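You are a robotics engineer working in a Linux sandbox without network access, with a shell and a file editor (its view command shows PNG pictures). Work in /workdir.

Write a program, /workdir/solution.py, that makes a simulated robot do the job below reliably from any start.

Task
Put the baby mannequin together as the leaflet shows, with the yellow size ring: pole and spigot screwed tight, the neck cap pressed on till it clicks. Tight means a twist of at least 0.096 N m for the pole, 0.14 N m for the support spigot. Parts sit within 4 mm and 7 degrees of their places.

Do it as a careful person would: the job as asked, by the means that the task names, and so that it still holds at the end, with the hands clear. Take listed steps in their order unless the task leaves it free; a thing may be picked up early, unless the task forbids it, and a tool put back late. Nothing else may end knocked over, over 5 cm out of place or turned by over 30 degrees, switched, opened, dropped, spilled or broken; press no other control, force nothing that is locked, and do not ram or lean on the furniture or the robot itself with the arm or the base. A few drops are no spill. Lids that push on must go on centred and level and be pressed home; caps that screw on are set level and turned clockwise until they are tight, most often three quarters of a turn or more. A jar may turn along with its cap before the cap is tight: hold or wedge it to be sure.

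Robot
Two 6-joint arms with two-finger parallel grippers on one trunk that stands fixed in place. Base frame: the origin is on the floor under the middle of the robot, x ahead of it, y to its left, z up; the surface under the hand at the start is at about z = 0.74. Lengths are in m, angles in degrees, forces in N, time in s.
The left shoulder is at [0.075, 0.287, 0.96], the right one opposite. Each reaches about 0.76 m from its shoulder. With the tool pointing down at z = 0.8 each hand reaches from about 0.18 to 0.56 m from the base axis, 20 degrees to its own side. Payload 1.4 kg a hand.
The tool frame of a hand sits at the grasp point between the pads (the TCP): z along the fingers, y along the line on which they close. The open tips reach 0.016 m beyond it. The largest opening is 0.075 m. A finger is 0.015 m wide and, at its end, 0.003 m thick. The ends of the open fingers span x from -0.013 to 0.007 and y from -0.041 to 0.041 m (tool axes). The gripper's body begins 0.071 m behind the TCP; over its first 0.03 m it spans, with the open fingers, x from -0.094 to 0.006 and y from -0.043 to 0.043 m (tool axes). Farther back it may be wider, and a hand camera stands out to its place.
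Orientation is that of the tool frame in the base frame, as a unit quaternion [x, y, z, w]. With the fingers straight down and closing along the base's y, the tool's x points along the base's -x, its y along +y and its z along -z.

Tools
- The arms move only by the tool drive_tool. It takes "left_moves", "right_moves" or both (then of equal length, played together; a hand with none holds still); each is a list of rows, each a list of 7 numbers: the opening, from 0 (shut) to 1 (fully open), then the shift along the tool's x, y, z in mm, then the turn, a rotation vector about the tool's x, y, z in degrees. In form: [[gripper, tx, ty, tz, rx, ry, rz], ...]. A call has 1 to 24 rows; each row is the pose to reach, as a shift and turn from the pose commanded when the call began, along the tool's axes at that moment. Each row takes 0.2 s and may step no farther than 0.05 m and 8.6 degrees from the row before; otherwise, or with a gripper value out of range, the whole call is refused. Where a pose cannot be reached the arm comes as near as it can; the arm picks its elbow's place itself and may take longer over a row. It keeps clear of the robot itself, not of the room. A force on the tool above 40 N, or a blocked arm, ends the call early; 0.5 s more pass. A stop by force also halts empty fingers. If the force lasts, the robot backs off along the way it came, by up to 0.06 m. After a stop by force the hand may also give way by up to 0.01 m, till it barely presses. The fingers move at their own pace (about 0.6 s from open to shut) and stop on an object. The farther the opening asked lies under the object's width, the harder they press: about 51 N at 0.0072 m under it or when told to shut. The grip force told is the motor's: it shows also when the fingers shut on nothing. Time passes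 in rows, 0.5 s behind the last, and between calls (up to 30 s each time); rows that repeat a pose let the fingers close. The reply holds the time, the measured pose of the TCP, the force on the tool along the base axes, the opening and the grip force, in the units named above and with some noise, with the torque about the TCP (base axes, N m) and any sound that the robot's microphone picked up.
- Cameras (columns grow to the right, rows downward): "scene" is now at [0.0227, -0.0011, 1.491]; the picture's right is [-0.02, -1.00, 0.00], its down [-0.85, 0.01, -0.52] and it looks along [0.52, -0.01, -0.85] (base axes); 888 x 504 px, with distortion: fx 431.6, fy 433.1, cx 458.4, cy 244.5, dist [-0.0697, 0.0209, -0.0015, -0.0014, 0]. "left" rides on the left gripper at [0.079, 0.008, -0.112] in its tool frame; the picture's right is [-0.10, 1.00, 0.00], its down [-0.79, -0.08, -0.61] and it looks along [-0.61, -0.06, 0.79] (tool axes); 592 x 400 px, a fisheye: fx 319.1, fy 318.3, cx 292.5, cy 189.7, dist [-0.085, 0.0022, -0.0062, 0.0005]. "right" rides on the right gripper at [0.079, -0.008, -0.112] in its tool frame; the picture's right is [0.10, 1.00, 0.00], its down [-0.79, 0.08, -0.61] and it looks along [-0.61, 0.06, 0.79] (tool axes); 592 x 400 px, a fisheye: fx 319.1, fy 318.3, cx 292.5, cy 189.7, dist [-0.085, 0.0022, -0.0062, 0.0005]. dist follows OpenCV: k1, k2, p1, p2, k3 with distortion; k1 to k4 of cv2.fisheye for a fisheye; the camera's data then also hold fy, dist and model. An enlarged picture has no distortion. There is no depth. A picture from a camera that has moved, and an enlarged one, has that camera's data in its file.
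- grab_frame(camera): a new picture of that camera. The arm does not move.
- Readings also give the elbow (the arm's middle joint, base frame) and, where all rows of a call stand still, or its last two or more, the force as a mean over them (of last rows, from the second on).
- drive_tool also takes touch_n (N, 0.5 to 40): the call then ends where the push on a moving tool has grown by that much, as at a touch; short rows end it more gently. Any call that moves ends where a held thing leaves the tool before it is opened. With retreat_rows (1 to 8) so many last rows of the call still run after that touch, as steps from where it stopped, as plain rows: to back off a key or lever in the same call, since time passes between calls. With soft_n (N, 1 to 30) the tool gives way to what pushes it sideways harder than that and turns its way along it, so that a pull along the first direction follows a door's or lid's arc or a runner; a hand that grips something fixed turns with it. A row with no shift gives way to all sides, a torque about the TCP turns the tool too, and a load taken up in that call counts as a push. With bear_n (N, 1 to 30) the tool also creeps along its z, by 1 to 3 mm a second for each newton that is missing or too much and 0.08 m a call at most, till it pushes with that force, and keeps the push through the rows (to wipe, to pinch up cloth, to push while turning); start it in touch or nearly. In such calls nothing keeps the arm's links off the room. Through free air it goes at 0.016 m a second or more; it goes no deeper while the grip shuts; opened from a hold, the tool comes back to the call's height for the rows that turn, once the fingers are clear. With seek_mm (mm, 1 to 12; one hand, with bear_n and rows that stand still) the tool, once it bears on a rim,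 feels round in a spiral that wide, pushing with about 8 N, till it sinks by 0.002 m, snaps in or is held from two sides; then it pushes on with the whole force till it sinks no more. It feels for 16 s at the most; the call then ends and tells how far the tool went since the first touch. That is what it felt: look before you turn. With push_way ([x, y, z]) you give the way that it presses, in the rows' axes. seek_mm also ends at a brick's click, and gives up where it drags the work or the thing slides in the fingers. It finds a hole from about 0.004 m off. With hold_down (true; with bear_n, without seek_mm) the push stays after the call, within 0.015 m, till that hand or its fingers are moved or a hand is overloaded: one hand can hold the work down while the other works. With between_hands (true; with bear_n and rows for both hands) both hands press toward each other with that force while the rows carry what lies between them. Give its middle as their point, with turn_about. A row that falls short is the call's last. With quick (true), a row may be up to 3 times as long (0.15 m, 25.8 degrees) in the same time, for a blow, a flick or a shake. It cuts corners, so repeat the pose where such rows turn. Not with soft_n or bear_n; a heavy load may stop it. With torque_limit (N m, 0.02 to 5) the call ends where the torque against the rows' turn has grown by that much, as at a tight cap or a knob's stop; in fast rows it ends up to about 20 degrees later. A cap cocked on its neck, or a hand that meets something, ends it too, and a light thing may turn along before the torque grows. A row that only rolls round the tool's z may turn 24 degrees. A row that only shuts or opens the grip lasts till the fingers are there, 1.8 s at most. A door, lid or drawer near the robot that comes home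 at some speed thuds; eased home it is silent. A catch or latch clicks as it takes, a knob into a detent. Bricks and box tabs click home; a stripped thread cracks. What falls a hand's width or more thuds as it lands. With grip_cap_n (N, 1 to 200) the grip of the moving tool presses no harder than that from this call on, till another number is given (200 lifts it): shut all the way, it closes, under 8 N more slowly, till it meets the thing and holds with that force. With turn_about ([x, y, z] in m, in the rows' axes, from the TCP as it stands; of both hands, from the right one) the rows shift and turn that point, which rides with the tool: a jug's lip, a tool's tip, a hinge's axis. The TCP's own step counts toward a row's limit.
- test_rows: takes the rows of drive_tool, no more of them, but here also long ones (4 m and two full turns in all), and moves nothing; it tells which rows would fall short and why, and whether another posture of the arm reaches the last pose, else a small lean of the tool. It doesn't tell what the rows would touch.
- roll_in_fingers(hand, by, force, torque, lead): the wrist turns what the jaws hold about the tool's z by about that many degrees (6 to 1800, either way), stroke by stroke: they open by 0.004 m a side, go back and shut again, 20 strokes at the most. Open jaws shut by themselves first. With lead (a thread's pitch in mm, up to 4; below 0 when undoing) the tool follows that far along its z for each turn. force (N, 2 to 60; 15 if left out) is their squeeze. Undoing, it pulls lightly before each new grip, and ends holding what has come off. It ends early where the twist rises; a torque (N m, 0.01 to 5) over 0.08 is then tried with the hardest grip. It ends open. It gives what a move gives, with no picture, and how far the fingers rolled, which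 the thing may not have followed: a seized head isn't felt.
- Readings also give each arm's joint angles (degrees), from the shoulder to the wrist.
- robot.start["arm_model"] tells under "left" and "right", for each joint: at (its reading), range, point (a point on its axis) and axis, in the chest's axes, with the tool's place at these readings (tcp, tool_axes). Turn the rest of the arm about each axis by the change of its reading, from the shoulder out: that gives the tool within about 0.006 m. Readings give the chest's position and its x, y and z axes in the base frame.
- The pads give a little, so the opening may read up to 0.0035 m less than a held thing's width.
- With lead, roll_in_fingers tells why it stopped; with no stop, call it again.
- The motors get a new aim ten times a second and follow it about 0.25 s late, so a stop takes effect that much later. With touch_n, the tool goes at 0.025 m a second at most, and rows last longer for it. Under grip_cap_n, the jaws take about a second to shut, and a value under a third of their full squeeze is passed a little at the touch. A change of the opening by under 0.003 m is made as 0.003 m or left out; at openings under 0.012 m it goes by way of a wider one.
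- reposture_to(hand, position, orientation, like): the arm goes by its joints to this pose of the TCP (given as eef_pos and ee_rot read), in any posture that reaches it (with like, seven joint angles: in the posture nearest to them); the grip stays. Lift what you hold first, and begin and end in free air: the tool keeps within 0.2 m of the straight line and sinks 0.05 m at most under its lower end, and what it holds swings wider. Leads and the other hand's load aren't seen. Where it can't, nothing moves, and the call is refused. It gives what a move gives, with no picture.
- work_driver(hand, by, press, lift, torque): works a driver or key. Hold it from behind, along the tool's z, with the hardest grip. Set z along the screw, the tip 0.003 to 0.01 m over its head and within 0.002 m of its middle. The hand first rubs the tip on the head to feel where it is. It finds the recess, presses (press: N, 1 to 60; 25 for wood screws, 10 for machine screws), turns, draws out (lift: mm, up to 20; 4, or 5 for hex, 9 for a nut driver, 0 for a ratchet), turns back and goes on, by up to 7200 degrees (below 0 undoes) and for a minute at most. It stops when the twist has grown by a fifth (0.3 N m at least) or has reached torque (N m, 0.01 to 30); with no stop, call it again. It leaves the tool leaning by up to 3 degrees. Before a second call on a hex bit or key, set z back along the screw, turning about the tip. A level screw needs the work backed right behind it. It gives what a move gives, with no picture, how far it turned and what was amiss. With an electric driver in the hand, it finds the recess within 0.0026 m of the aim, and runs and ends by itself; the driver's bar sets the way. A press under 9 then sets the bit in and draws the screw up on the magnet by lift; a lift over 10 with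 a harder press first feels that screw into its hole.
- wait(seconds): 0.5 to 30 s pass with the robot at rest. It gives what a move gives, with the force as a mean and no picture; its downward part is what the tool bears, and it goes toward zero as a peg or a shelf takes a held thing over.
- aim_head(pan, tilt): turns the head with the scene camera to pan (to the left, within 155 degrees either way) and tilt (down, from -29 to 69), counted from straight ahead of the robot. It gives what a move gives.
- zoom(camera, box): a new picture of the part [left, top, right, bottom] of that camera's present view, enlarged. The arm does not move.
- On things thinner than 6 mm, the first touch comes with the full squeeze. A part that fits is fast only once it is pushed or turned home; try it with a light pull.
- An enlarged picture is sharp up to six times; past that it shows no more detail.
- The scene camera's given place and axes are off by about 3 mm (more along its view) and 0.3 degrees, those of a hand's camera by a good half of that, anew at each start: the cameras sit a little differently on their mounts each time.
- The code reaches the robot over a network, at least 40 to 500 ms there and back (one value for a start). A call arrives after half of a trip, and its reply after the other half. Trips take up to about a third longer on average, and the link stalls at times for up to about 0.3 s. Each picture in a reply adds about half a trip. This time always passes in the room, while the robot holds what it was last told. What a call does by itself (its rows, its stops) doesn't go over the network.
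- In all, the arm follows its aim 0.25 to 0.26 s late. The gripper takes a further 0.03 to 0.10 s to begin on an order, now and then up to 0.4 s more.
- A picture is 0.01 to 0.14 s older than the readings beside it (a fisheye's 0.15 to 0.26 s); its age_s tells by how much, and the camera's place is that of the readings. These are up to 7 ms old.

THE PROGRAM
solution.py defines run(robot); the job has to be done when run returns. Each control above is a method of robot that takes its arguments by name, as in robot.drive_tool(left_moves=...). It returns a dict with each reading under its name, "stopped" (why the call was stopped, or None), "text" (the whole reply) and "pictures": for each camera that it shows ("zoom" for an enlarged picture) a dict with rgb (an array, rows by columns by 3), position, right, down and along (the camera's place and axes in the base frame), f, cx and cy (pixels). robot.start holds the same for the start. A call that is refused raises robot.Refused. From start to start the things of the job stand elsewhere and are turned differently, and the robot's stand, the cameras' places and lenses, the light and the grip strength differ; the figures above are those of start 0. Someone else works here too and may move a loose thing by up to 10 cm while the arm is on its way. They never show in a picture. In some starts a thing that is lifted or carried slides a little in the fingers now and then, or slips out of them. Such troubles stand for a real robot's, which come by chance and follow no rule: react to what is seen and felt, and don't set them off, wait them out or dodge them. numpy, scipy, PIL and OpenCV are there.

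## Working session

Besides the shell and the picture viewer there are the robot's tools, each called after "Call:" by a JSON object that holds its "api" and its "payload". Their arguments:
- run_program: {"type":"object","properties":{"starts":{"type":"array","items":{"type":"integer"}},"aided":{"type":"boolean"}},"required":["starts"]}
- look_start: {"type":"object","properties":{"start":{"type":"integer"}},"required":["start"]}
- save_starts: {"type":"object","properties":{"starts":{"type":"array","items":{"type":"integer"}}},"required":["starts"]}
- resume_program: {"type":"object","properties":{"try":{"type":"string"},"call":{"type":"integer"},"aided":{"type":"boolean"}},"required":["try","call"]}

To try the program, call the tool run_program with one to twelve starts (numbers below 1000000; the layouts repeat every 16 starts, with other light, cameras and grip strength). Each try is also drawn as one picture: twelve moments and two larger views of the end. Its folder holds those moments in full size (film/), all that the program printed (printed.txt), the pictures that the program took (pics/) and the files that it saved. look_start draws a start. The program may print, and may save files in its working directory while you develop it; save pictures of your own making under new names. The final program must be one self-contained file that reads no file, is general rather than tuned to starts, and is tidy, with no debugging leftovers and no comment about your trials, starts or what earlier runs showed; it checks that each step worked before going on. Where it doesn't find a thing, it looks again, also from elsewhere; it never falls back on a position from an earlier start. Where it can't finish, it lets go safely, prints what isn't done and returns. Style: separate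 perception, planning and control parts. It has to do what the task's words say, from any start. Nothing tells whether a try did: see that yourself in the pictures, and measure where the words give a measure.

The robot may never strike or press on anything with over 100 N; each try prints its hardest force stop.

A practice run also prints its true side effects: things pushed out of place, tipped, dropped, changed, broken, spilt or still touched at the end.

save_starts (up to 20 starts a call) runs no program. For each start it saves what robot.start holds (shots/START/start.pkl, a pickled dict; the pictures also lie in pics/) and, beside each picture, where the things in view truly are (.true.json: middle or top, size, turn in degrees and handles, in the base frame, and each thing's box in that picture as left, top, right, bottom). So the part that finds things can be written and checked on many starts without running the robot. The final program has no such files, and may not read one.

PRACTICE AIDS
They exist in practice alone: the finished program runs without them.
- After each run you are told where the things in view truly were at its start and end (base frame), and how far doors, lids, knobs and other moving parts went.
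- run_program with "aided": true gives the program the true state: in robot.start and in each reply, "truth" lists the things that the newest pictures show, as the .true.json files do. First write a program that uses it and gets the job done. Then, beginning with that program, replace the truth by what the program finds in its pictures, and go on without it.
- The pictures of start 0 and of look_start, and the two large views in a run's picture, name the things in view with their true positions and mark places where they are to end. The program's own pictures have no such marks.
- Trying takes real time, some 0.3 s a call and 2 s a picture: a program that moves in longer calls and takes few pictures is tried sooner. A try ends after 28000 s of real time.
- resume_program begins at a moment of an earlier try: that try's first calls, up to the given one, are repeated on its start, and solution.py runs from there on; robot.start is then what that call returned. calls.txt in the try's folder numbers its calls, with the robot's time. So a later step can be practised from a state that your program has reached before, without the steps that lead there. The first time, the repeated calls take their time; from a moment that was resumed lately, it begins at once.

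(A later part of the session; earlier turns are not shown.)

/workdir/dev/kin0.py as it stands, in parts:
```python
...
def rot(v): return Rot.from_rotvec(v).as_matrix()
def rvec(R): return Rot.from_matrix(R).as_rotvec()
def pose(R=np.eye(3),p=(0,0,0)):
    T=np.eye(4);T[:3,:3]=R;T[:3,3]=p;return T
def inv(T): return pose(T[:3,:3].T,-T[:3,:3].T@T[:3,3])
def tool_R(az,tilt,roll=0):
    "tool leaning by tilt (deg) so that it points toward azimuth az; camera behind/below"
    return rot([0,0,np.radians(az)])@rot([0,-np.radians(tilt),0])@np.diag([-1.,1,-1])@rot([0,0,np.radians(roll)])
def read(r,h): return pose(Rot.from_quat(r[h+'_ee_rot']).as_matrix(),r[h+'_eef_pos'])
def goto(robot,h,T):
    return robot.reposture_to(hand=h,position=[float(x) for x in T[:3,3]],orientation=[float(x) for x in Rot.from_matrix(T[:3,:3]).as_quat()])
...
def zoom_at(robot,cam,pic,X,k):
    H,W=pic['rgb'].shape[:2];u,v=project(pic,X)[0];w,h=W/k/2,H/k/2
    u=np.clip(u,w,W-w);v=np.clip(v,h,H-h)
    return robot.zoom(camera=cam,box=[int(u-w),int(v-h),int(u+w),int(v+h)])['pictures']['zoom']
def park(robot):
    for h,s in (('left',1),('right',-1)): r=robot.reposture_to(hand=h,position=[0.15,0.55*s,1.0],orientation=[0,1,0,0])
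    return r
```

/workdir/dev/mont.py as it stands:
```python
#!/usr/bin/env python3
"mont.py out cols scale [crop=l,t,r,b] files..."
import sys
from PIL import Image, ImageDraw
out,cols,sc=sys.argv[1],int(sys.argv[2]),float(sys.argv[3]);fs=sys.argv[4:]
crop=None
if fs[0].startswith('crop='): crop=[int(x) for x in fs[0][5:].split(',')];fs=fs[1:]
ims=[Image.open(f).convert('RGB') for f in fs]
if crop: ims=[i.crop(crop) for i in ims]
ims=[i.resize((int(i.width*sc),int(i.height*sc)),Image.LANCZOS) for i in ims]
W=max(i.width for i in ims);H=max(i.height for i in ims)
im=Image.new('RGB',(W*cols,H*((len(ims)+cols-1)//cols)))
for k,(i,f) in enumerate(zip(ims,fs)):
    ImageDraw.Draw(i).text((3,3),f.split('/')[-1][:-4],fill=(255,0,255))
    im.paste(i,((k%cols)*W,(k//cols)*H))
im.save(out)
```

View /tmp/a.png

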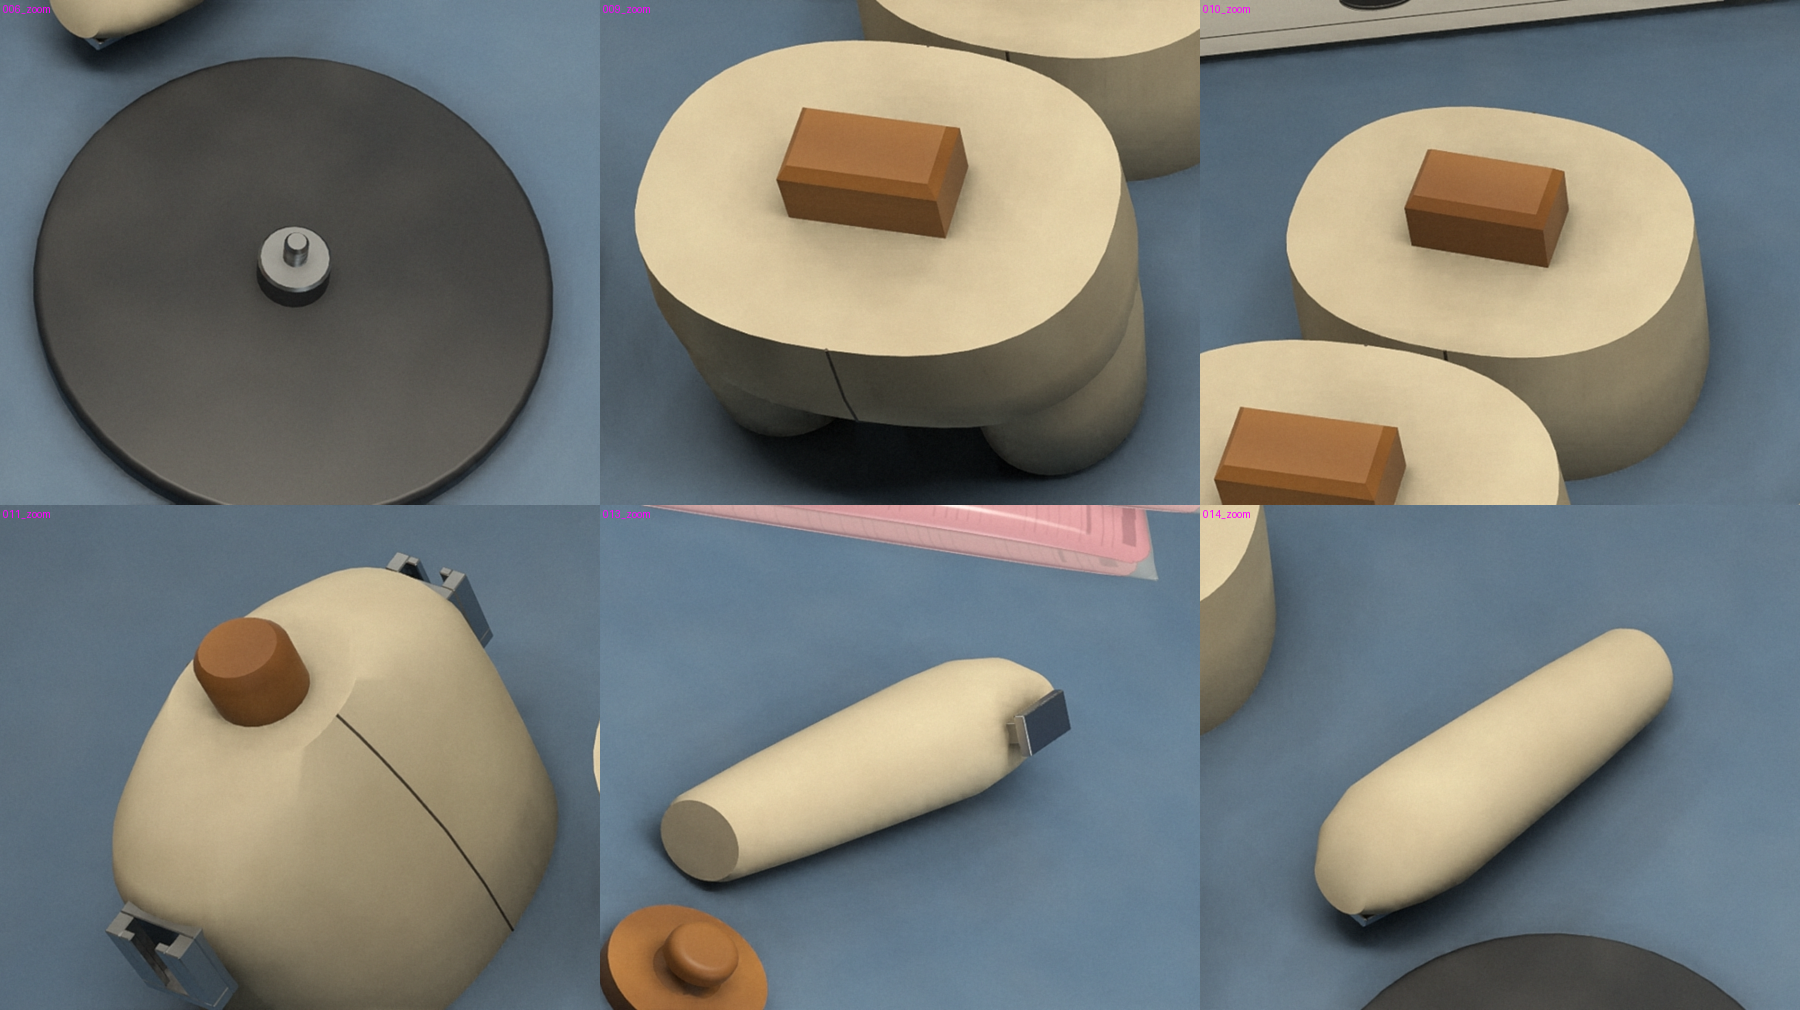

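View /tmp/b.png

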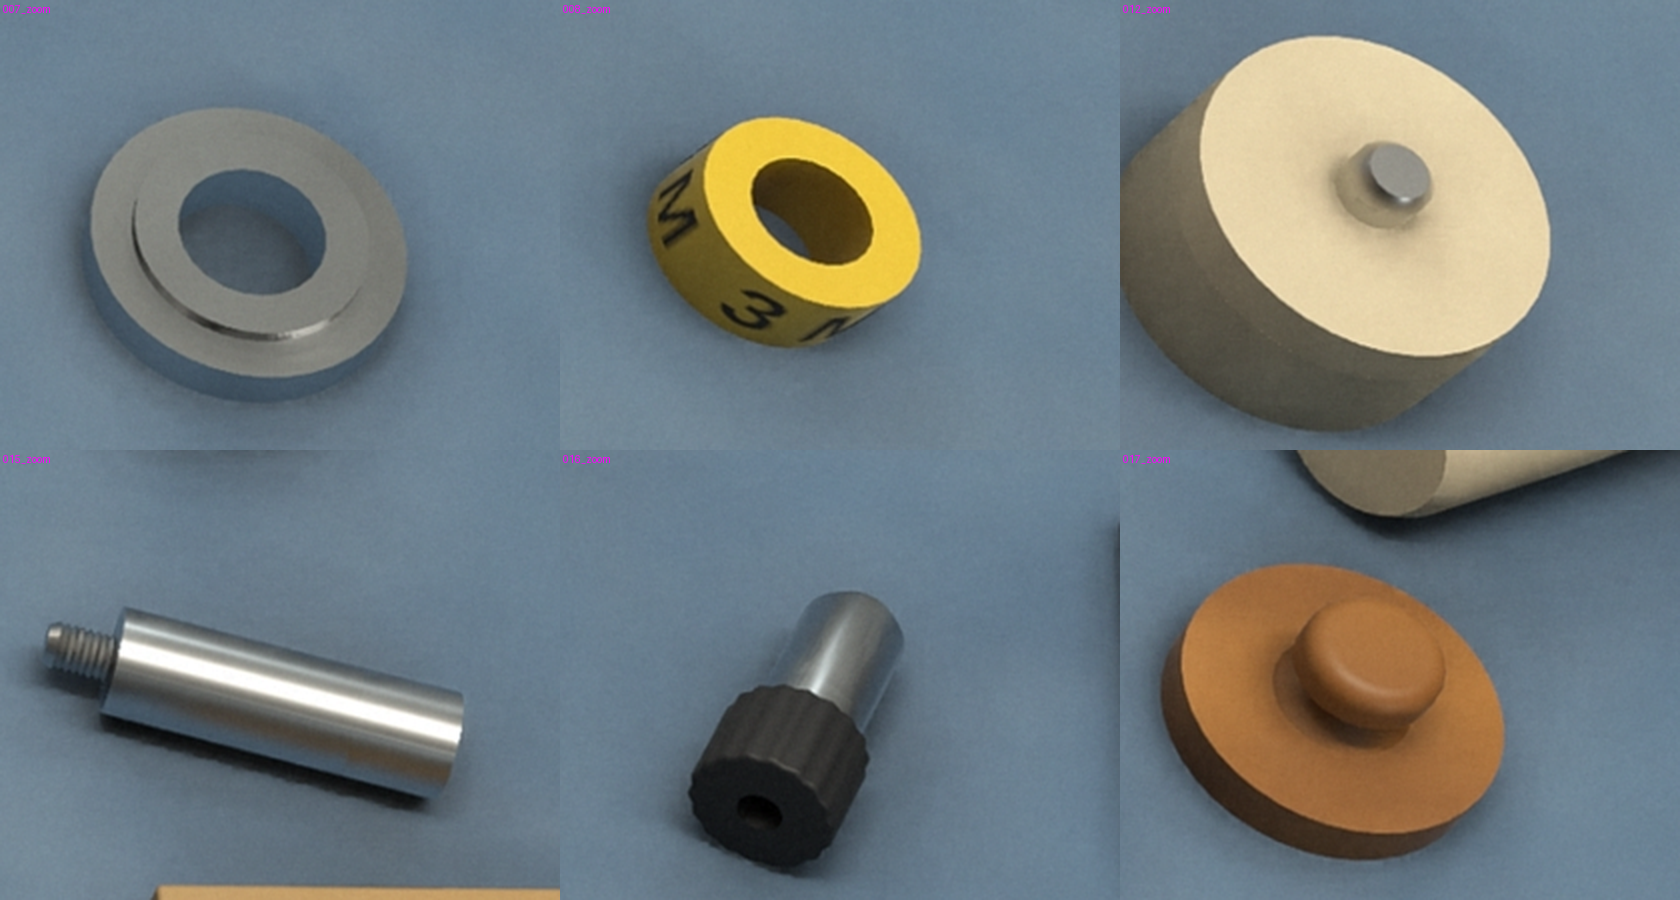

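```bash
cd /workdir; python3 -c "import numba" ; which gcc cc; pip list 2>/dev/null | head -40; free -g; cat >> dev/kin0.py <<'EOF'
class Kin:
    def __init__(s,start,h):
        m=start['arm_model'][h];s.sg=1 if h=='left' else -1
        s.base=np.array([0.06,0.3*s.sg,0.96]);s.lim=np.radians(np.delete(np.array(m['range']),2,0))
        s.P=np.array([[0,0,0],[.02,0,0],[.02,0,.264],[-.04,0,.509],[-.04,0,.583],[-.04,0,.583]])+s.base
        s.A=np.array([[0,0,-s.sg],[0,1,0],[0,1,0],[0,1,0],[-s.sg,0,0],[0,1,0.]])
        s.R0=np.array([[1,0,0],[0,0,-s.sg],[0,s.sg,0.]]);s.off=np.array([.044,0,.1663])
    def frames(s,q):
        T=np.eye(4);out=[]
        for P,A,a in zip(s.P,s.A,q):
            R=rot(A*a);T=T@pose(R,P-R@P);out.append(T)
        return out
    def fk(s,q): return s.frames(q)[-1]@pose(s.R0,s.P[5]+s.R0@s.off)
    def jac(s,q):
        F=s.frames(q);p=s.fk(q)[:3,3];J=np.zeros((6,6))
        for i in range(6):
            a=F[i][:3,:3]@s.A[i];o=F[i][:3,:3]@s.P[i]+F[i][:3,3];J[:3,i]=np.cross(a,p-o);J[3:,i]=a
        return J
    def ik(s,T):
        W=T[:3,3]-T[:3,:3]@s.off-s.base;az=np.arctan2(W[1],W[0])
        M=rot([0,0,-az])@T[:3,:3]@s.R0.T
        b=-s.sg*np.arccos(np.clip(M[1,1],-1,1));sb=np.sign(b)
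        phi=np.arctan2(M[0,1]*sb,M[2,1]*sb)%(2*np.pi);q7=np.arctan2(M[1,0]*sb,-M[1,2]*sb)
        x=np.hypot(W[0],W[1])-.02-.074*np.sin(phi);z=W[2]-.074*np.cos(phi)
        L1,L2,k=.264,np.hypot(.06,.245),np.arctan2(.06,.245)
        c=(x*x+z*z-L1*L1-L2*L2)/(2*L1*L2)
        if abs(c)>1: return None
        e=np.arccos(c);q2=np.arctan2(x,z)-np.arctan2(L2*np.sin(e),L1+L2*c);q4=e+k
        return np.array([-s.sg*az,q2,q4,phi-q2-q4,abs(b),q7])
    def ok(s,q,m=0): return q is not None and bool(np.all(q>s.lim[:,0]+m) and np.all(q<s.lim[:,1]-m))
def row(T0,T,g):
    D=inv(T0)@T;return [float(g)]+[float(x) for x in np.r_[D[:3,3]*1000,np.degrees(rvec(D[:3,:3]))]]
CAM={'left':(np.array([.079,.008,-.112]),np.array([[-.10,1,0],[-.79,-.08,-.61],[-.61,-.06,.79]]).T),
     'right':(np.array([.079,-.008,-.112]),np.array([[.10,1,0],[-.79,.08,-.61],[-.61,.06,.79]]).T)}
def slim(r): return {k:v for k,v in r.items() if k not in('pictures','text')}
EOF
cat > /tmp/t.py <<'EOF'
import sys;sys.path.insert(0,'dev')
from kin0 import *
np.set_printoptions(precision=4,suppress=True,linewidth=150)
for s in [0,3]:
  d=pickle.load(open(f'shots/{s}/start.pkl','rb'))
  for h in ['left','right']:
    K=Kin(d,h);q=np.radians(np.delete(d['arm_model'][h]['at'],2))
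    T=read(d,h);print(K.fk(q)[:3,3]-T[:3,3],np.degrees(K.ik(T)-q),np.degrees(K.ik(K.fk(q))-q))
    p=d['pictures'][h];print(inv(T)@pose(np.c_[p['right'],p['down'],p['along']],p['position']))
EOF
python3 /tmp/t.py
cat dev/kin0.py > solution.py; cat >> solution.py <<'EOF'
def run(robot):
    rng=np.random.default_rng(1)
    K={h:Kin(robot.start,h) for h in('left','right')}
    log=[]
    for pos,az,tilt in (([.42,.25,.97],0,20),([.55,.3,1.05],-10,45),([.3,.3,.95],0,0)):
        cmd={};q={}
        for h,s in(('left',1),('right',-1)):
            cmd[h]=pose(tool_R(az*s,tilt),np.array(pos)*[1,s,1]);r=goto(robot,h,cmd[h]);q[h]=K[h].ik(cmd[h])
        q0=dict(q)
        log.append((dict(q),slim(r)))
        for i in range(30):
            rows={}
            for h in K:
                amp=rng.choice([.5,1,3])
                qn=q[h]+np.radians(rng.normal(size=6)*amp).clip(-.06,.06)-.2*(q[h]-q0[h]);rows[h]=[row(cmd[h],K[h].fk(q[h]+(qn-q[h])*t),1) for t in(1/3,2/3,1)]
                q[h]=qn;cmd[h]=K[h].fk(qn)
            r=robot.drive_tool(left_moves=rows['left'],right_moves=rows['right']);log.append((dict(q),slim(r)))
            if i%5==0:
                r=robot.wait(seconds=3);log.append((dict(q),slim(r)))
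    pickle.dump(log,open('log.pkl','wb'))
EOF
```

```text
               total        used        free      shared  buff/cache   available
Mem:               3           0           3           0           0           3
Swap:              0           0           0
[0.0001 0.0003 0.0001] [ 0.0768  0.0877 -0.0754  0.0557  0.0404  0.0723] [-0. -0.  0. -0.  0. -0.]
[[-0.0978 -0.7867 -0.6096  0.0787]
 [ 0.9952 -0.0769 -0.0604  0.0075]
 [ 0.0006 -0.6125  0.7904 -0.1117]
 [ 0.      0.      0.      1.    ]]
[ 0.0002  0.0001 -0.0001] [-0.0508 -0.0372  0.0254  0.0282 -0.043   0.0525] [-0. -0.  0.  0.  0. -0.]
[[ 0.099  -0.7867 -0.6093  0.0789]
 [ 0.9951  0.0784  0.0606 -0.0078]
 [ 0.     -0.6124  0.7906 -0.1127]
 [ 0.      0.      0.      1.    ]]
[-0.0002  0.0001 -0.0001] [ 0.034   0.079  -0.1182  0.0634  0.0385 -0.0108] [ 0. -0.  0. -0.  0.  0.]
[[-0.0977 -0.7876 -0.6084  0.0797]
 [ 0.9952 -0.0766 -0.0608  0.0081]
 [ 0.0012 -0.6115  0.7913 -0.1116]
 [ 0.      0.      0.      1.    ]]
[ 0.0001 -0.0001  0.0002] [-0.0083 -0.0216  0.067  -0.0771 -0.0616 -0.0309] [-0.  0. -0.  0.  0. -0.]
[[ 0.096  -0.7879 -0.6083  0.0789]
 [ 0.9954  0.0769  0.0575 -0.0074]
 [ 0.0015 -0.611   0.7917 -0.1132]
 [ 0.      0.      0.      1.    ]]Traceback (most recent call last):
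  File "<string>", line 1, in <module>
    import numba
ModuleNotFoundError: No module named 'numba'
which: no gcc in (/usr/local/sbin:/usr/local/bin:/usr/sbin:/usr/bin:/sbin:/bin)
which: no cc in (/usr/local/sbin:/usr/local/bin:/usr/sbin:/usr/bin:/sbin:/bin)
```

Call:
{"api": "run_program", "payload": {"starts": [0,3]}}

```text
start 0: the program ran to its end; ended at 193 s after 114 calls; force stops 0; side effects: none; picture: runs/005_start0/film.png
truly, at the start (base frame, m): mannequin foot middle [0.409, 0.007, 0.756], turned 81.0 degrees; cover ring middle [0.497, -0.16, 0.746], turned -68.0 degrees; yellow size ring middle [0.408, -0.484, 0.749], turned 152.0 degrees; hip piece middle [0.462, 0.229, 0.807], turned -91.0 degrees; waist piece middle [0.61, 0.21, 0.787], turned 86.0 degrees; chest piece middle [0.45, 0.413, 0.809], turned 167.0 degrees; neck piece middle [0.362, -0.368, 0.761], turned 148.0 degrees; mannequin arm middle [0.601, -0.433, 0.763], turned 52.0 degrees; mannequin arm middle [0.546, 0.045, 0.762], turned -38.0 degrees; pole middle [0.419, -0.164, 0.749], turned -9.0 degrees; support spigot middle [0.61, -0.113, 0.752], turned 59.0 degrees; neck cap middle [0.511, -0.36, 0.753], turned -85.0 degrees; peg board middle [0.36, -0.222, 0.752], turned -83.0 degrees; blue size ring middle [0.472, -0.29, 0.749], turned -90.0 degrees; arm holder middle [0.63, -0.234, 0.817], turned -88.0 degrees
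truly, at the end (base frame, m): mannequin foot middle [0.409, 0.007, 0.756], turned 81.0 degrees; cover ring middle [0.497, -0.16, 0.746], turned -68.0 degrees; yellow size ring middle [0.408, -0.484, 0.749], turned 152.0 degrees; hip piece middle [0.462, 0.229, 0.807], turned -91.0 degrees; waist piece middle [0.61, 0.21, 0.787], turned 86.0 degrees; chest piece middle [0.45, 0.413, 0.809], turned 167.0 degrees; neck piece middle [0.362, -0.368, 0.761], turned 148.0 degrees; mannequin arm middle [0.601, -0.433, 0.763], turned 52.0 degrees; mannequin arm middle [0.546, 0.045, 0.762], turned -38.0 degrees; pole middle [0.419, -0.164, 0.749], turned -9.0 degrees; support spigot middle [0.61, -0.113, 0.752], turned 59.0 degrees; neck cap middle [0.511, -0.36, 0.753], turned -85.0 degrees; peg board middle [0.36, -0.222, 0.752], turned -83.0 degrees; blue size ring middle [0.472, -0.29, 0.749], turned -90.0 degrees; arm holder middle [0.63, -0.234, 0.817], turned -88.0 degrees

start 3: the program ran to its end; ended at 192 s after 114 calls; force stops 0; side effects: none; picture: runs/005_start3/film.png
truly, at the start (base frame, m): mannequin foot middle [0.482, 0.179, 0.756], turned 89.0 degrees; cover ring middle [0.342, 0.165, 0.746], turned 66.0 degrees; yellow size ring middle [0.368, -0.184, 0.749], turned 93.0 degrees; hip piece middle [0.358, 0.404, 0.807], turned -85.0 degrees; waist piece middle [0.54, 0.391, 0.787], turned -78.0 degrees; chest piece middle [0.543, 0.596, 0.809], turned -82.0 degrees; neck piece middle [0.682, -0.01, 0.761], turned 69.0 degrees; mannequin arm middle [0.488, -0.01, 0.763], turned 142.0 degrees; mannequin arm middle [0.567, -0.153, 0.809], turned -43.0 degrees; pole middle [0.521, -0.243, 0.749], turned 100.0 degrees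; support spigot middle [0.428, 0.054, 0.752], turned 133.0 degrees; neck cap middle [0.321, -0.263, 0.753], turned -54.0 degrees; peg board middle [0.332, -0.04, 0.752], turned -90.0 degrees; blue size ring middle [0.422, -0.14, 0.749], turned -90.0 degrees; arm holder middle [0.52, -0.09, 0.817], turned -90.0 degrees
truly, at the end (base frame, m): mannequin foot middle [0.482, 0.179, 0.756], turned 89.0 degrees; cover ring middle [0.342, 0.165, 0.746], turned 66.0 degrees; yellow size ring middle [0.368, -0.184, 0.749], turned 93.0 degrees; hip piece middle [0.358, 0.404, 0.807], turned -85.0 degrees; waist piece middle [0.54, 0.391, 0.787], turned -78.0 degrees; chest piece middle [0.543, 0.596, 0.809], turned -82.0 degrees; neck piece middle [0.682, -0.01, 0.761], turned 69.0 degrees; mannequin arm middle [0.488, -0.01, 0.763], turned 142.0 degrees; mannequin arm middle [0.567, -0.153, 0.809], turned -43.0 degrees; pole middle [0.521, -0.243, 0.749], turned 100.0 degrees; support spigot middle [0.428, 0.054, 0.752], turned 133.0 degrees; neck cap middle [0.321, -0.263, 0.753], turned -54.0 degrees; blue size ring middle [0.422, -0.14, 0.749], turned -90.0 degrees; peg board middle [0.332, -0.04, 0.752], turned -90.0 degrees; arm holder middle [0.52, -0.09, 0.817], turned -90.0 degrees
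```

```bash
cd /workdir; cat > /tmp/t.py <<'EOF'
import sys;sys.path.insert(0,'dev')
from kin0 import *
np.set_printoptions(precision=2,suppress=True,linewidth=170)
import cv2
img=np.full((4*230,6*280,3),255,np.uint8);k=0
for s in [0,3]:
  d=pickle.load(open(f'shots/{s}/start.pkl','rb'));log=pickle.load(open(f'runs/005_start{s}/log.pkl','rb'))
  for h in ['left','right']:
    K=Kin(d,h)
    C=np.degrees([q[h] for q,r in log]);Q=np.degrees([K.ik(read(r,h)) for q,r in log]);J=np.array([np.delete(r[h+'_joint angles'],2) for q,r in log])
    E=Q-C
    if k==0:
        for i in range(14): print(C[i]-C[i-1],E[i],J[i]-C[i],log[i][1][h+'_force'],log[i][1]['time'])
    for j in range(6):
        ox,oy=j*280+140,k*230+115
        cv2.line(img,(ox-135,oy),(ox+135,oy),(0,0,0));cv2.line(img,(ox,oy-110),(ox,oy+110),(0,0,0))
        for g in(-1,1):cv2.line(img,(ox-135,oy+g*55),(ox+135,oy+g*55),(200,200,200))
        for i in range(1,len(C)):
            if i%37==0: continue
            x=np.clip(C[i,j]-Q[i-1,j],-4,4);w=np.allclose(C[i],C[i-1])
            cv2.circle(img,(int(ox+x*33),int(oy-E[i,j]*55)),1 if w else 3,[(255,0,0),(0,160,0),(0,0,255)][i//37],-1)
    k+=1
cv2.imwrite('/tmp/a.png',img)
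EOF
python3 /tmp/t.py
```

```text
[  7.21   6.49 -12.18 -12.11   2.46   3.66] [-0.23 -0.84 -0.9   1.41 -0.29  0.98] [-0.26 -0.81 -0.89  1.41 -0.32  0.93] [0.8, 0.1, 0.4] 2.2
[ 0.82  0.33 -1.3   0.91  0.45 -0.54] [-0.53 -1.18  0.47  0.44 -0.85  1.01] [-0.48 -1.14  0.42  0.51 -0.76  0.97] [-1.3, 0.5, -0.1] 3.5
[0. 0. 0. 0. 0. 0.] [-0.41 -1.03  0.29  0.62 -0.73  0.99] [-0.48 -1.14  0.42  0.51 -0.76  0.97] [-1.4, 0.9, -0.3] 7.2
[-0.65  0.53  0.3  -0.47 -0.87 -0.15] [ 0.06 -1.19  0.08  0.95  0.01  0.88] [ 0.07 -1.18  0.11  0.98  0.01  0.92] [-1.9, -0.4, 0.7] 8.5
[-0.25 -0.07  0.31  0.97 -0.47 -0.05] [ 0.21 -1.06 -0.25  0.05  0.45  0.96] [ 0.21 -1.11 -0.19  0.01  0.38  0.87] [-1.0, -0.7, -0.1] 9.8
[-1.21 -0.84  0.07 -1.23  0.08  0.24] [ 0.4  -0.34 -0.16  1.12  0.31  0.63] [ 0.43 -0.27 -0.26  1.23  0.4   0.63] [-1.8, -0.6, 0.0] 11.0
[-0.24  0.89 -0.95  0.88  0.14 -1.15] [ 0.26 -1.07  0.63  0.36  0.19  1.05] [ 0.27 -1.16  0.69  0.35  0.26  1.08] [-1.8, -0.4, -1.1] 12.3
[ 0.54  0.59 -1.33  0.04  1.36  0.03] [-0.08 -1.    0.9   0.29 -0.99  0.82] [-0.07 -0.95  0.92  0.31 -1.    0.85] [-3.0, 0.4, -1.4] 13.6
[0. 0. 0. 0. 0. 0.] [-0.08 -0.91  0.85  0.24 -0.99  0.83] [-0.07 -0.85  0.82  0.31 -0.9   0.85] [-3.2, 0.7, -1.5] 17.3
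[-0.25  0.49  0.78 -1.85 -1.33  1.21] [ 0.09 -1.2   0.14  1.11  0.19 -0.33] [ 0.08 -1.14  0.04  1.26  0.23 -0.26] [-0.8, 1.1, 0.2] 18.5
[ 0.15 -0.64  1.48 -2.1  -0.01  0.11] [-0.01 -0.5  -1.13  1.75  0.14 -0.41] [ 0.02 -0.49 -1.14  1.76  0.24 -0.37] [0.5, -0.1, 1.3] 19.8
[ 0.41 -0.69 -0.63  1.45  0.08 -0.29] [-0.2   0.19 -0.43  0.26  0.23 -0.05] [-0.18  0.2  -0.51  0.32  0.16 -0.09] [0.7, 0.3, 0.7] 21.1
[-0.9   0.55  1.78 -1.24 -2.35  0.73] [ 0.37 -0.42 -0.91  1.36  0.97 -0.79] [ 0.32 -0.35 -0.99  1.36  0.91 -0.82] [0.3, 0.0, 1.5] 22.4
[ 1.91 -1.44  0.73  0.   -1.95 -0.99] [-0.09  0.94 -0.14  0.73  1.2   0.21] [-0.1   0.99 -0.32  0.86  1.16  0.17] [3.9, -0.1, 1.0] 23.7
```

View /tmp/a.png

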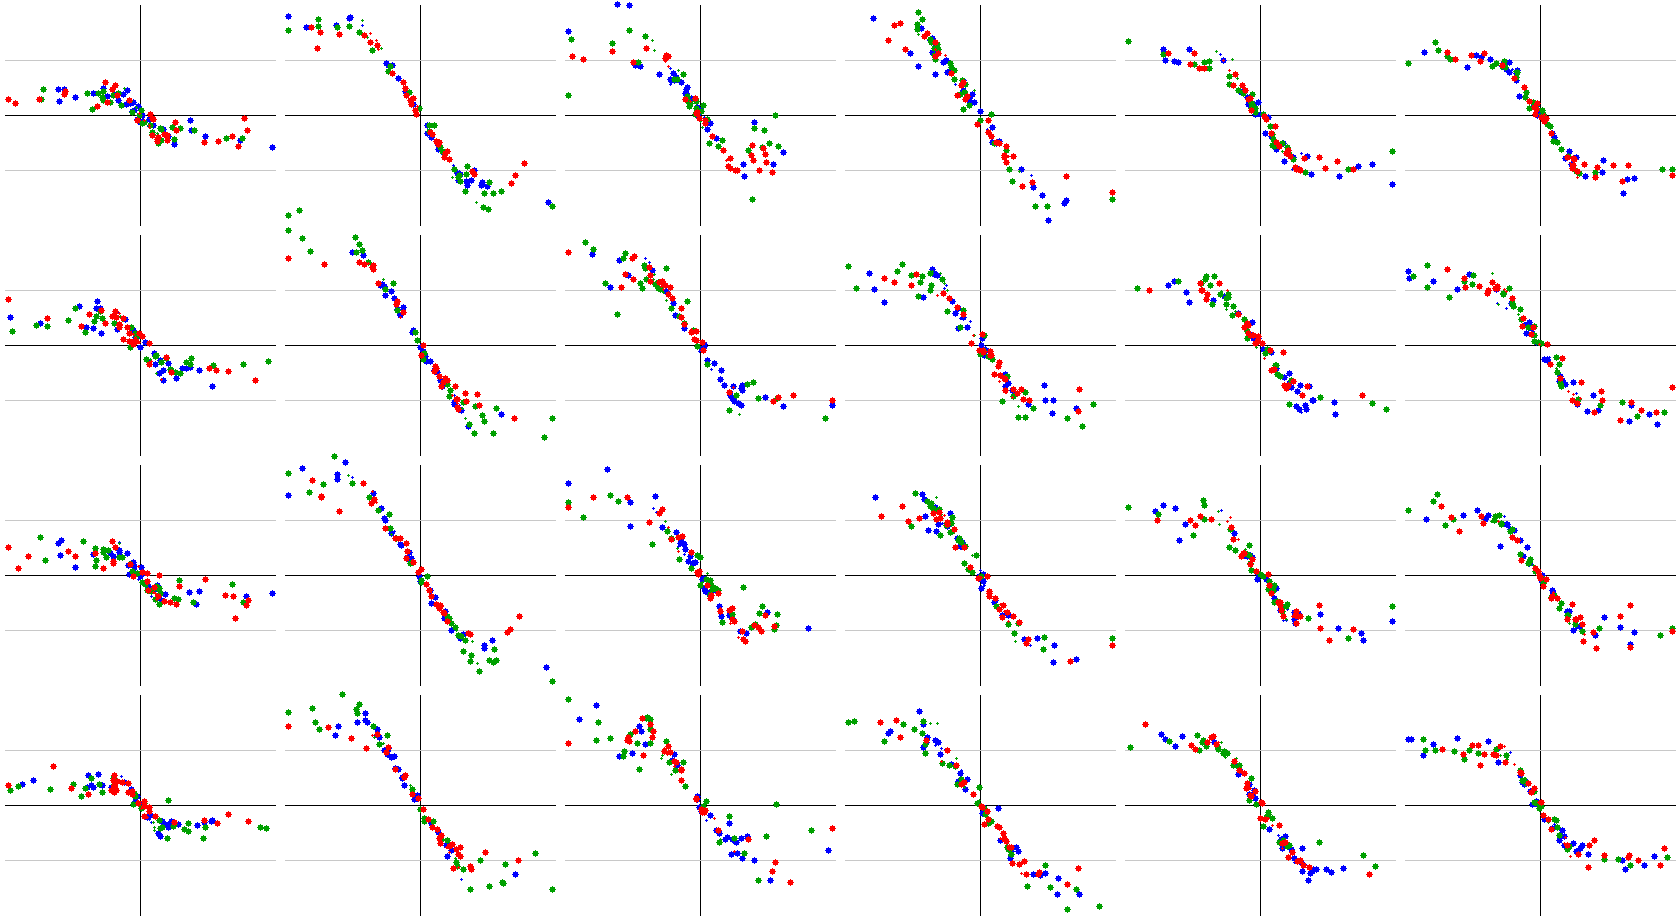

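```bash
cd /workdir; cat dev/kin0.py > solution.py; cat >> solution.py <<'EOF'
def run(robot):
    rng=np.random.default_rng(1)
    K={h:Kin(robot.start,h) for h in('left','right')}
    log=[];cmd={};q0={}
    for h,s,pos,tilt in(('left',1,[.5,.2,1.0],35),('right',-1,[.42,-.2,.9],0)):
        cmd[h]=pose(tool_R(-10*s,tilt),pos);r=goto(robot,h,cmd[h]);q0[h]=K[h].ik(cmd[h])
    def go(tag,ds):
        rows={}
        for h in K:
            Ts=[K[h].fk(q0[h]+np.radians(d)*np.array([1,1,-1,1,1,1])) for d in ds];rows[h]=[row(cmd[h],T,1) for T in Ts];cmd[h]=Ts[-1]
        r=robot.drive_tool(left_moves=rows['left'],right_moves=rows['right'])
        log.append((tag,ds[-1],{h:np.degrees(K[h].ik(read(r,h))-q0[h])*np.array([1,1,-1,1,1,1]) for h in K},r['time'],slim(r)))
    go('ramp',[0])
    for d in np.r_[np.arange(0,4,.15),np.arange(4,-3,-.15)]: go('ramp',[d])
    go('x',[-2,-1,0])
    for a in np.r_[np.arange(.6,3.2,.15)]: go('pulse',[a,0])
    for a in -np.r_[np.arange(.6,3.2,.15)]: go('pulse',[a,0])
    for e in [0,0,0,.1,.2,.3,.4,.5,.6,.7,.8,.9,1.]:
        go('rep',[-2,-4,-4,-3+e,-2+e,-1+e,-.5+e,e])
    for e in [0,0,.1,.2,.3,.4,.5,.6,.7,.8,.9,1.]:
        go('dith',[e+a*(-1)**i for i,a in enumerate(np.linspace(2.2,0,14))]+[e])
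    pickle.dump(log,open('log.pkl','wb'))
EOF
```

```text
(no output)
```

Call:
{"api": "run_program", "payload": {"starts": [0], "aided": true}}

```text
start 0: the program ran to its end; ended at 186 s after 139 calls; force stops 0; side effects: none; picture: runs/006_start0/film.png
truly, at the start (base frame, m): mannequin foot middle [0.409, 0.007, 0.756], turned 81.0 degrees; cover ring middle [0.497, -0.16, 0.746], turned -68.0 degrees; yellow size ring middle [0.408, -0.484, 0.749], turned 152.0 degrees; hip piece middle [0.462, 0.229, 0.807], turned -91.0 degrees; waist piece middle [0.61, 0.21, 0.787], turned 86.0 degrees; chest piece middle [0.45, 0.413, 0.809], turned 167.0 degrees; neck piece middle [0.362, -0.368, 0.761], turned 148.0 degrees; mannequin arm middle [0.601, -0.433, 0.763], turned 52.0 degrees; mannequin arm middle [0.546, 0.045, 0.762], turned -38.0 degrees; pole middle [0.419, -0.164, 0.749], turned -9.0 degrees; support spigot middle [0.61, -0.113, 0.752], turned 59.0 degrees; neck cap middle [0.511, -0.36, 0.753], turned -85.0 degrees; peg board middle [0.36, -0.222, 0.752], turned -83.0 degrees; blue size ring middle [0.472, -0.29, 0.749], turned -90.0 degrees; arm holder middle [0.63, -0.234, 0.817], turned -88.0 degrees
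truly, at the end (base frame, m): mannequin foot middle [0.409, 0.007, 0.756], turned 81.0 degrees; cover ring middle [0.497, -0.16, 0.746], turned -68.0 degrees; yellow size ring middle [0.408, -0.484, 0.749], turned 152.0 degrees; hip piece middle [0.462, 0.229, 0.807], turned -91.0 degrees; waist piece middle [0.61, 0.21, 0.787], turned 86.0 degrees; chest piece middle [0.45, 0.413, 0.809], turned 167.0 degrees; neck piece middle [0.362, -0.368, 0.761], turned 148.0 degrees; mannequin arm middle [0.601, -0.433, 0.763], turned 52.0 degrees; mannequin arm middle [0.546, 0.045, 0.762], turned -38.0 degrees; pole middle [0.419, -0.164, 0.749], turned -9.0 degrees; support spigot middle [0.61, -0.113, 0.752], turned 59.0 degrees; neck cap middle [0.511, -0.36, 0.753], turned -85.0 degrees; peg board middle [0.36, -0.222, 0.752], turned -83.0 degrees; blue size ring middle [0.472, -0.29, 0.749], turned -90.0 degrees; arm holder middle [0.63, -0.234, 0.817], turned -88.0 degrees; leaflet middle [0.865, 0.283, 0.873], turned -73.0 degrees
```

```bash
cd /workdir; cat > /tmp/t.py <<'EOF'
import sys,glob;sys.path.insert(0,'dev')
from kin0 import *
import cv2
log=pickle.load(open(sorted(glob.glob('runs/*/log.pkl'))[-1],'rb'))
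img=np.full((1000,1700,3),255,np.uint8)
col=[(0,0,255),(0,160,0),(255,0,0),(0,160,200),(200,0,200),(120,120,0)]
for k,h in enumerate(['left','right']):
    oy=250+k*500
    for g in range(-3,4):cv2.line(img,(0,oy+g*70),(1700,oy+g*70),(200,200,200))
    cv2.polylines(img,[np.int32([[i*11,oy-l[1]*70] for i,l in enumerate(log)])],0,(0,0,0))
    for j in range(6):
        P=np.int32([[i*11,oy-l[2][h][j]*70] for i,l in enumerate(log)])
        cv2.polylines(img,[P],0,col[j],1,cv2.LINE_AA)
        for p in P:cv2.circle(img,tuple(map(int,p)),2,col[j],-1)
        cv2.putText(img,f'J{j+1}',(10+40*j,20),0,.6,col[j])
cv2.imwrite('/tmp/a.png',img)
EOF
python3 /tmp/t.py
```

```text
(no output)
```

View /tmp/a.png

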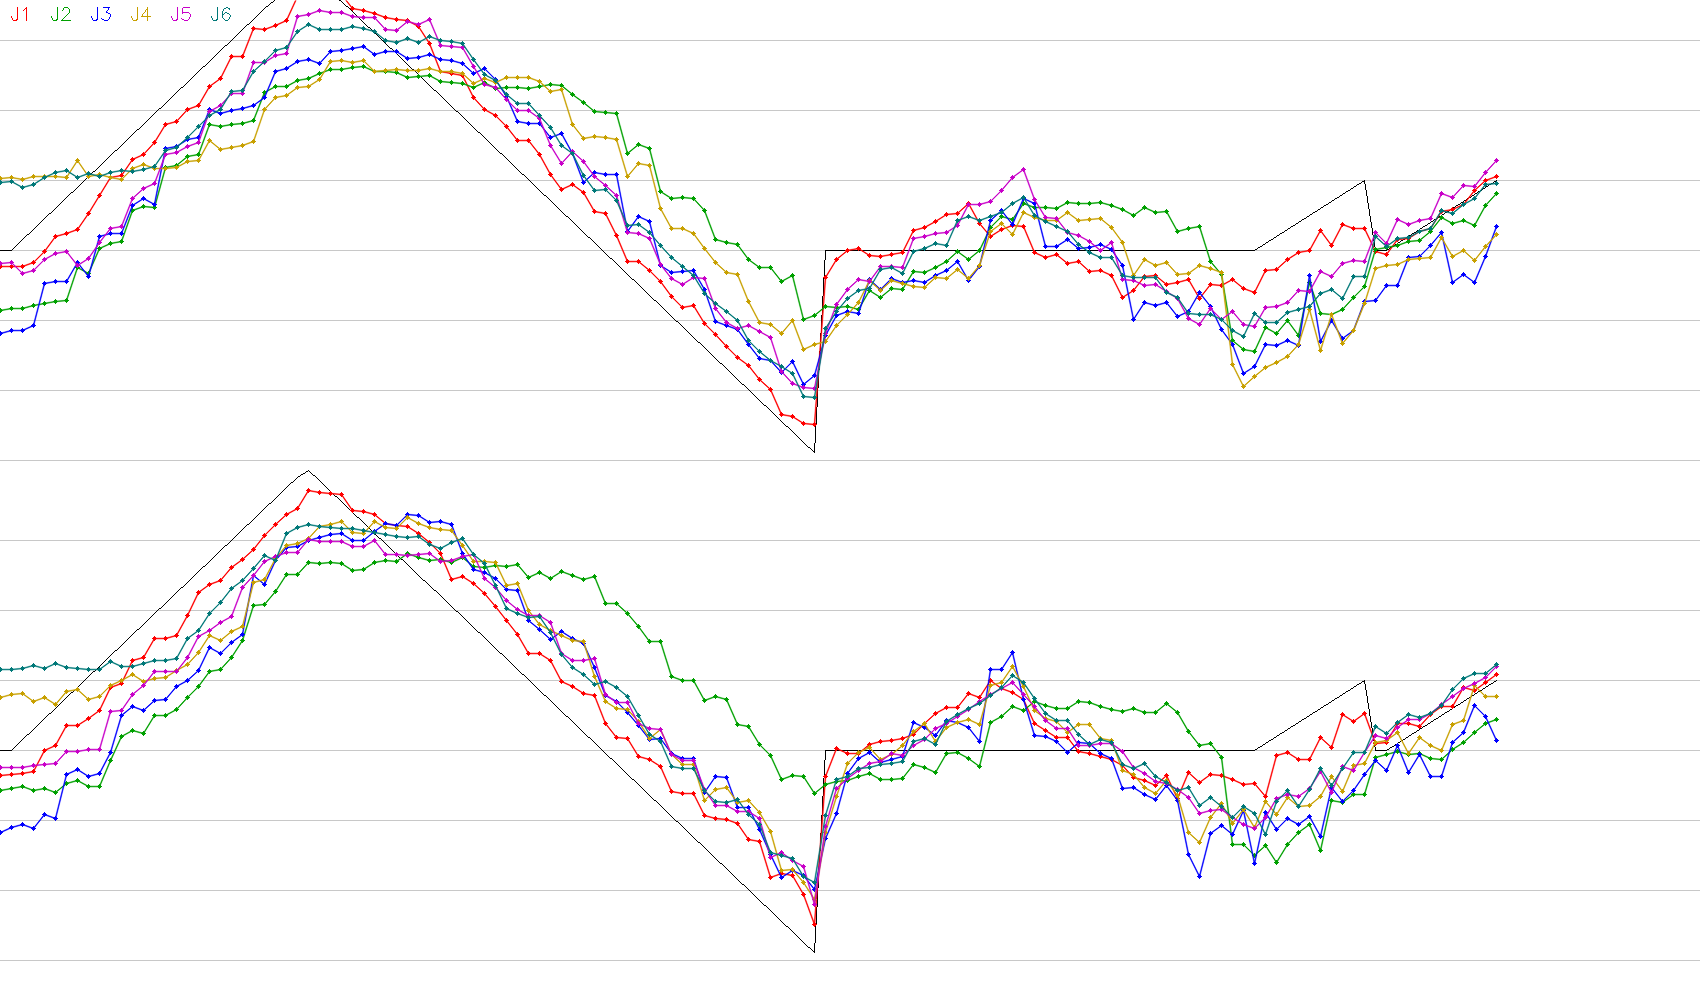

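```bash
cd /workdir
cat dev/kin0.py > solution.py; cat >> solution.py <<'EOF'
def run(robot):
    K={h:Kin(robot.start,h) for h in('left','right')}
    park(robot);robot.aim_head(pan=8,tilt=56)
    r=robot.grab_frame(camera='scene');pic=r['pictures']['scene']
    def look(h,X,az,tilt,roll,d,k,off=25):
        R=tool_R(az,tilt,roll);X=np.array(X)
        p=X-R@(CAM[h][0]+d*np.array([-np.sin(np.radians(off)),0,np.cos(np.radians(off))]))
        T=pose(R,p);q=K[h].ik(T)
        if not K[h].ok(q): print('no',X,az,tilt,roll,q);return
        goto(robot,h,T);robot.wait(seconds=.5)
        pic=robot.grab_frame(camera=h)['pictures'][h];zoom_at(robot,h,pic,X,k);print('ok',X,az,tilt,roll)
    look('right',[.601,-.433,.763],0,0,0,.21,2.2)
    look('right',[.601,-.433,.763],-20,35,0,.24,2.2)
    look('right',[.601,-.433,.763],0,0,80,.21,2.2)
    look('right',[.601,-.433,.763],0,0,-90,.21,2.2)
    look('right',[.63,-.234,.88],0,10,0,.2,3)
    look('right',[.63,-.234,.85],10,40,0,.24,2)
    look('right',[.36,-.222,.75],0,0,0,.2,2)
    look('right',[.419,-.164,.75],0,0,80,.18,3)
    look('right',[.419,-.164,.75],0,0,-80,.18,3)
    look('right',[.409,.007,.76],45,30,0,.22,3)
    goto(robot,'right',pose(tool_R(0,0),[.2,-.5,1]))
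    look('left',[.40,.425,.84],0,0,0,.22,3)
    look('left',[.40,.425,.82],0,25,0,.26,2)
    look('left',[.50,.40,.84],0,0,90,.25,2)
    look('left',[.462,.229,.80],0,25,0,.28,1.7)
EOF
```

```text
(no output)
```

Call:
{"api": "run_program", "payload": {"starts": [0], "aided": true}}

```text
start 0: the program ran to its end; ended at 38 s after 45 calls; force stops 0; side effects: none; picture: runs/007_start0/film.png
truly, at the start (base frame, m): mannequin foot middle [0.409, 0.007, 0.756], turned 81.0 degrees; cover ring middle [0.497, -0.16, 0.746], turned -68.0 degrees; yellow size ring middle [0.408, -0.484, 0.749], turned 152.0 degrees; hip piece middle [0.462, 0.229, 0.807], turned -91.0 degrees; waist piece middle [0.61, 0.21, 0.787], turned 86.0 degrees; chest piece middle [0.45, 0.413, 0.809], turned 167.0 degrees; neck piece middle [0.362, -0.368, 0.761], turned 148.0 degrees; mannequin arm middle [0.601, -0.433, 0.763], turned 52.0 degrees; mannequin arm middle [0.546, 0.045, 0.762], turned -38.0 degrees; pole middle [0.419, -0.164, 0.749], turned -9.0 degrees; support spigot middle [0.61, -0.113, 0.752], turned 59.0 degrees; neck cap middle [0.511, -0.36, 0.753], turned -85.0 degrees; peg board middle [0.36, -0.222, 0.752], turned -83.0 degrees; blue size ring middle [0.472, -0.29, 0.749], turned -90.0 degrees; arm holder middle [0.63, -0.234, 0.817], turned -88.0 degrees
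truly, at the end (base frame, m): mannequin foot middle [0.409, 0.007, 0.756], turned 81.0 degrees; cover ring middle [0.497, -0.16, 0.746], turned -68.0 degrees; yellow size ring middle [0.408, -0.484, 0.749], turned 152.0 degrees; hip piece middle [0.462, 0.229, 0.807], turned -91.0 degrees; waist piece middle [0.61, 0.21, 0.787], turned 86.0 degrees; chest piece middle [0.45, 0.413, 0.809], turned 167.0 degrees; neck piece middle [0.362, -0.368, 0.761], turned 148.0 degrees; mannequin arm middle [0.601, -0.433, 0.763], turned 52.0 degrees; mannequin arm middle [0.546, 0.045, 0.762], turned -38.0 degrees; pole middle [0.419, -0.164, 0.749], turned -9.0 degrees; support spigot middle [0.61, -0.113, 0.752], turned 59.0 degrees; neck cap middle [0.511, -0.36, 0.753], turned -85.0 degrees; peg board middle [0.36, -0.222, 0.752], turned -83.0 degrees; blue size ring middle [0.472, -0.29, 0.749], turned -90.0 degrees
no [ 0.601 -0.433  0.763] 0 0 0 None
ok [ 0.601 -0.433  0.763] -20 35 0
no [ 0.601 -0.433  0.763] 0 0 80 None
no [ 0.601 -0.433  0.763] 0 0 -90 None
no [ 0.63  -0.234  0.88 ] 0 10 0 None
ok [ 0.63  -0.234  0.85 ] 10 40 0
ok [ 0.36  -0.222  0.75 ] 0 0 0
ok [ 0.419 -0.164  0.75 ] 0 0 80
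ok [ 0.419 -0.164  0.75 ] 0 0 -80
ok [0.409 0.007 0.76 ] 45 30 0
ok [0.4   0.425 0.84 ] 0 0 0
ok [0.4   0.425 0.82 ] 0 25 0
ok [0.5  0.4  0.84] 0 0 90
ok [0.462 0.229 0.8  ] 0 25 0
```

```bash
cd /workdir; d=$(ls -d runs/* | tail -1); cat $d/printed.txt; dev/mont.py /tmp/a.png 3 1 $(ls $d/pics/*zoom.png | head -9);  dev/mont.py /tmp/b.png 3 1 $(ls $d/pics/*zoom.png | tail -n +10) $(ls $d/pics/*left.png | tail -1)
```

```text
no [ 0.601 -0.433  0.763] 0 0 0 None
ok [ 0.601 -0.433  0.763] -20 35 0
no [ 0.601 -0.433  0.763] 0 0 80 None
no [ 0.601 -0.433  0.763] 0 0 -90 None
no [ 0.63  -0.234  0.88 ] 0 10 0 None
ok [ 0.63  -0.234  0.85 ] 10 40 0
ok [ 0.36  -0.222  0.75 ] 0 0 0
ok [ 0.419 -0.164  0.75 ] 0 0 80
ok [ 0.419 -0.164  0.75 ] 0 0 -80
ok [0.409 0.007 0.76 ] 45 30 0
ok [0.4   0.425 0.84 ] 0 0 0
ok [0.4   0.425 0.82 ] 0 25 0
ok [0.5  0.4  0.84] 0 0 90
ok [0.462 0.229 0.8  ] 0 25 0
```

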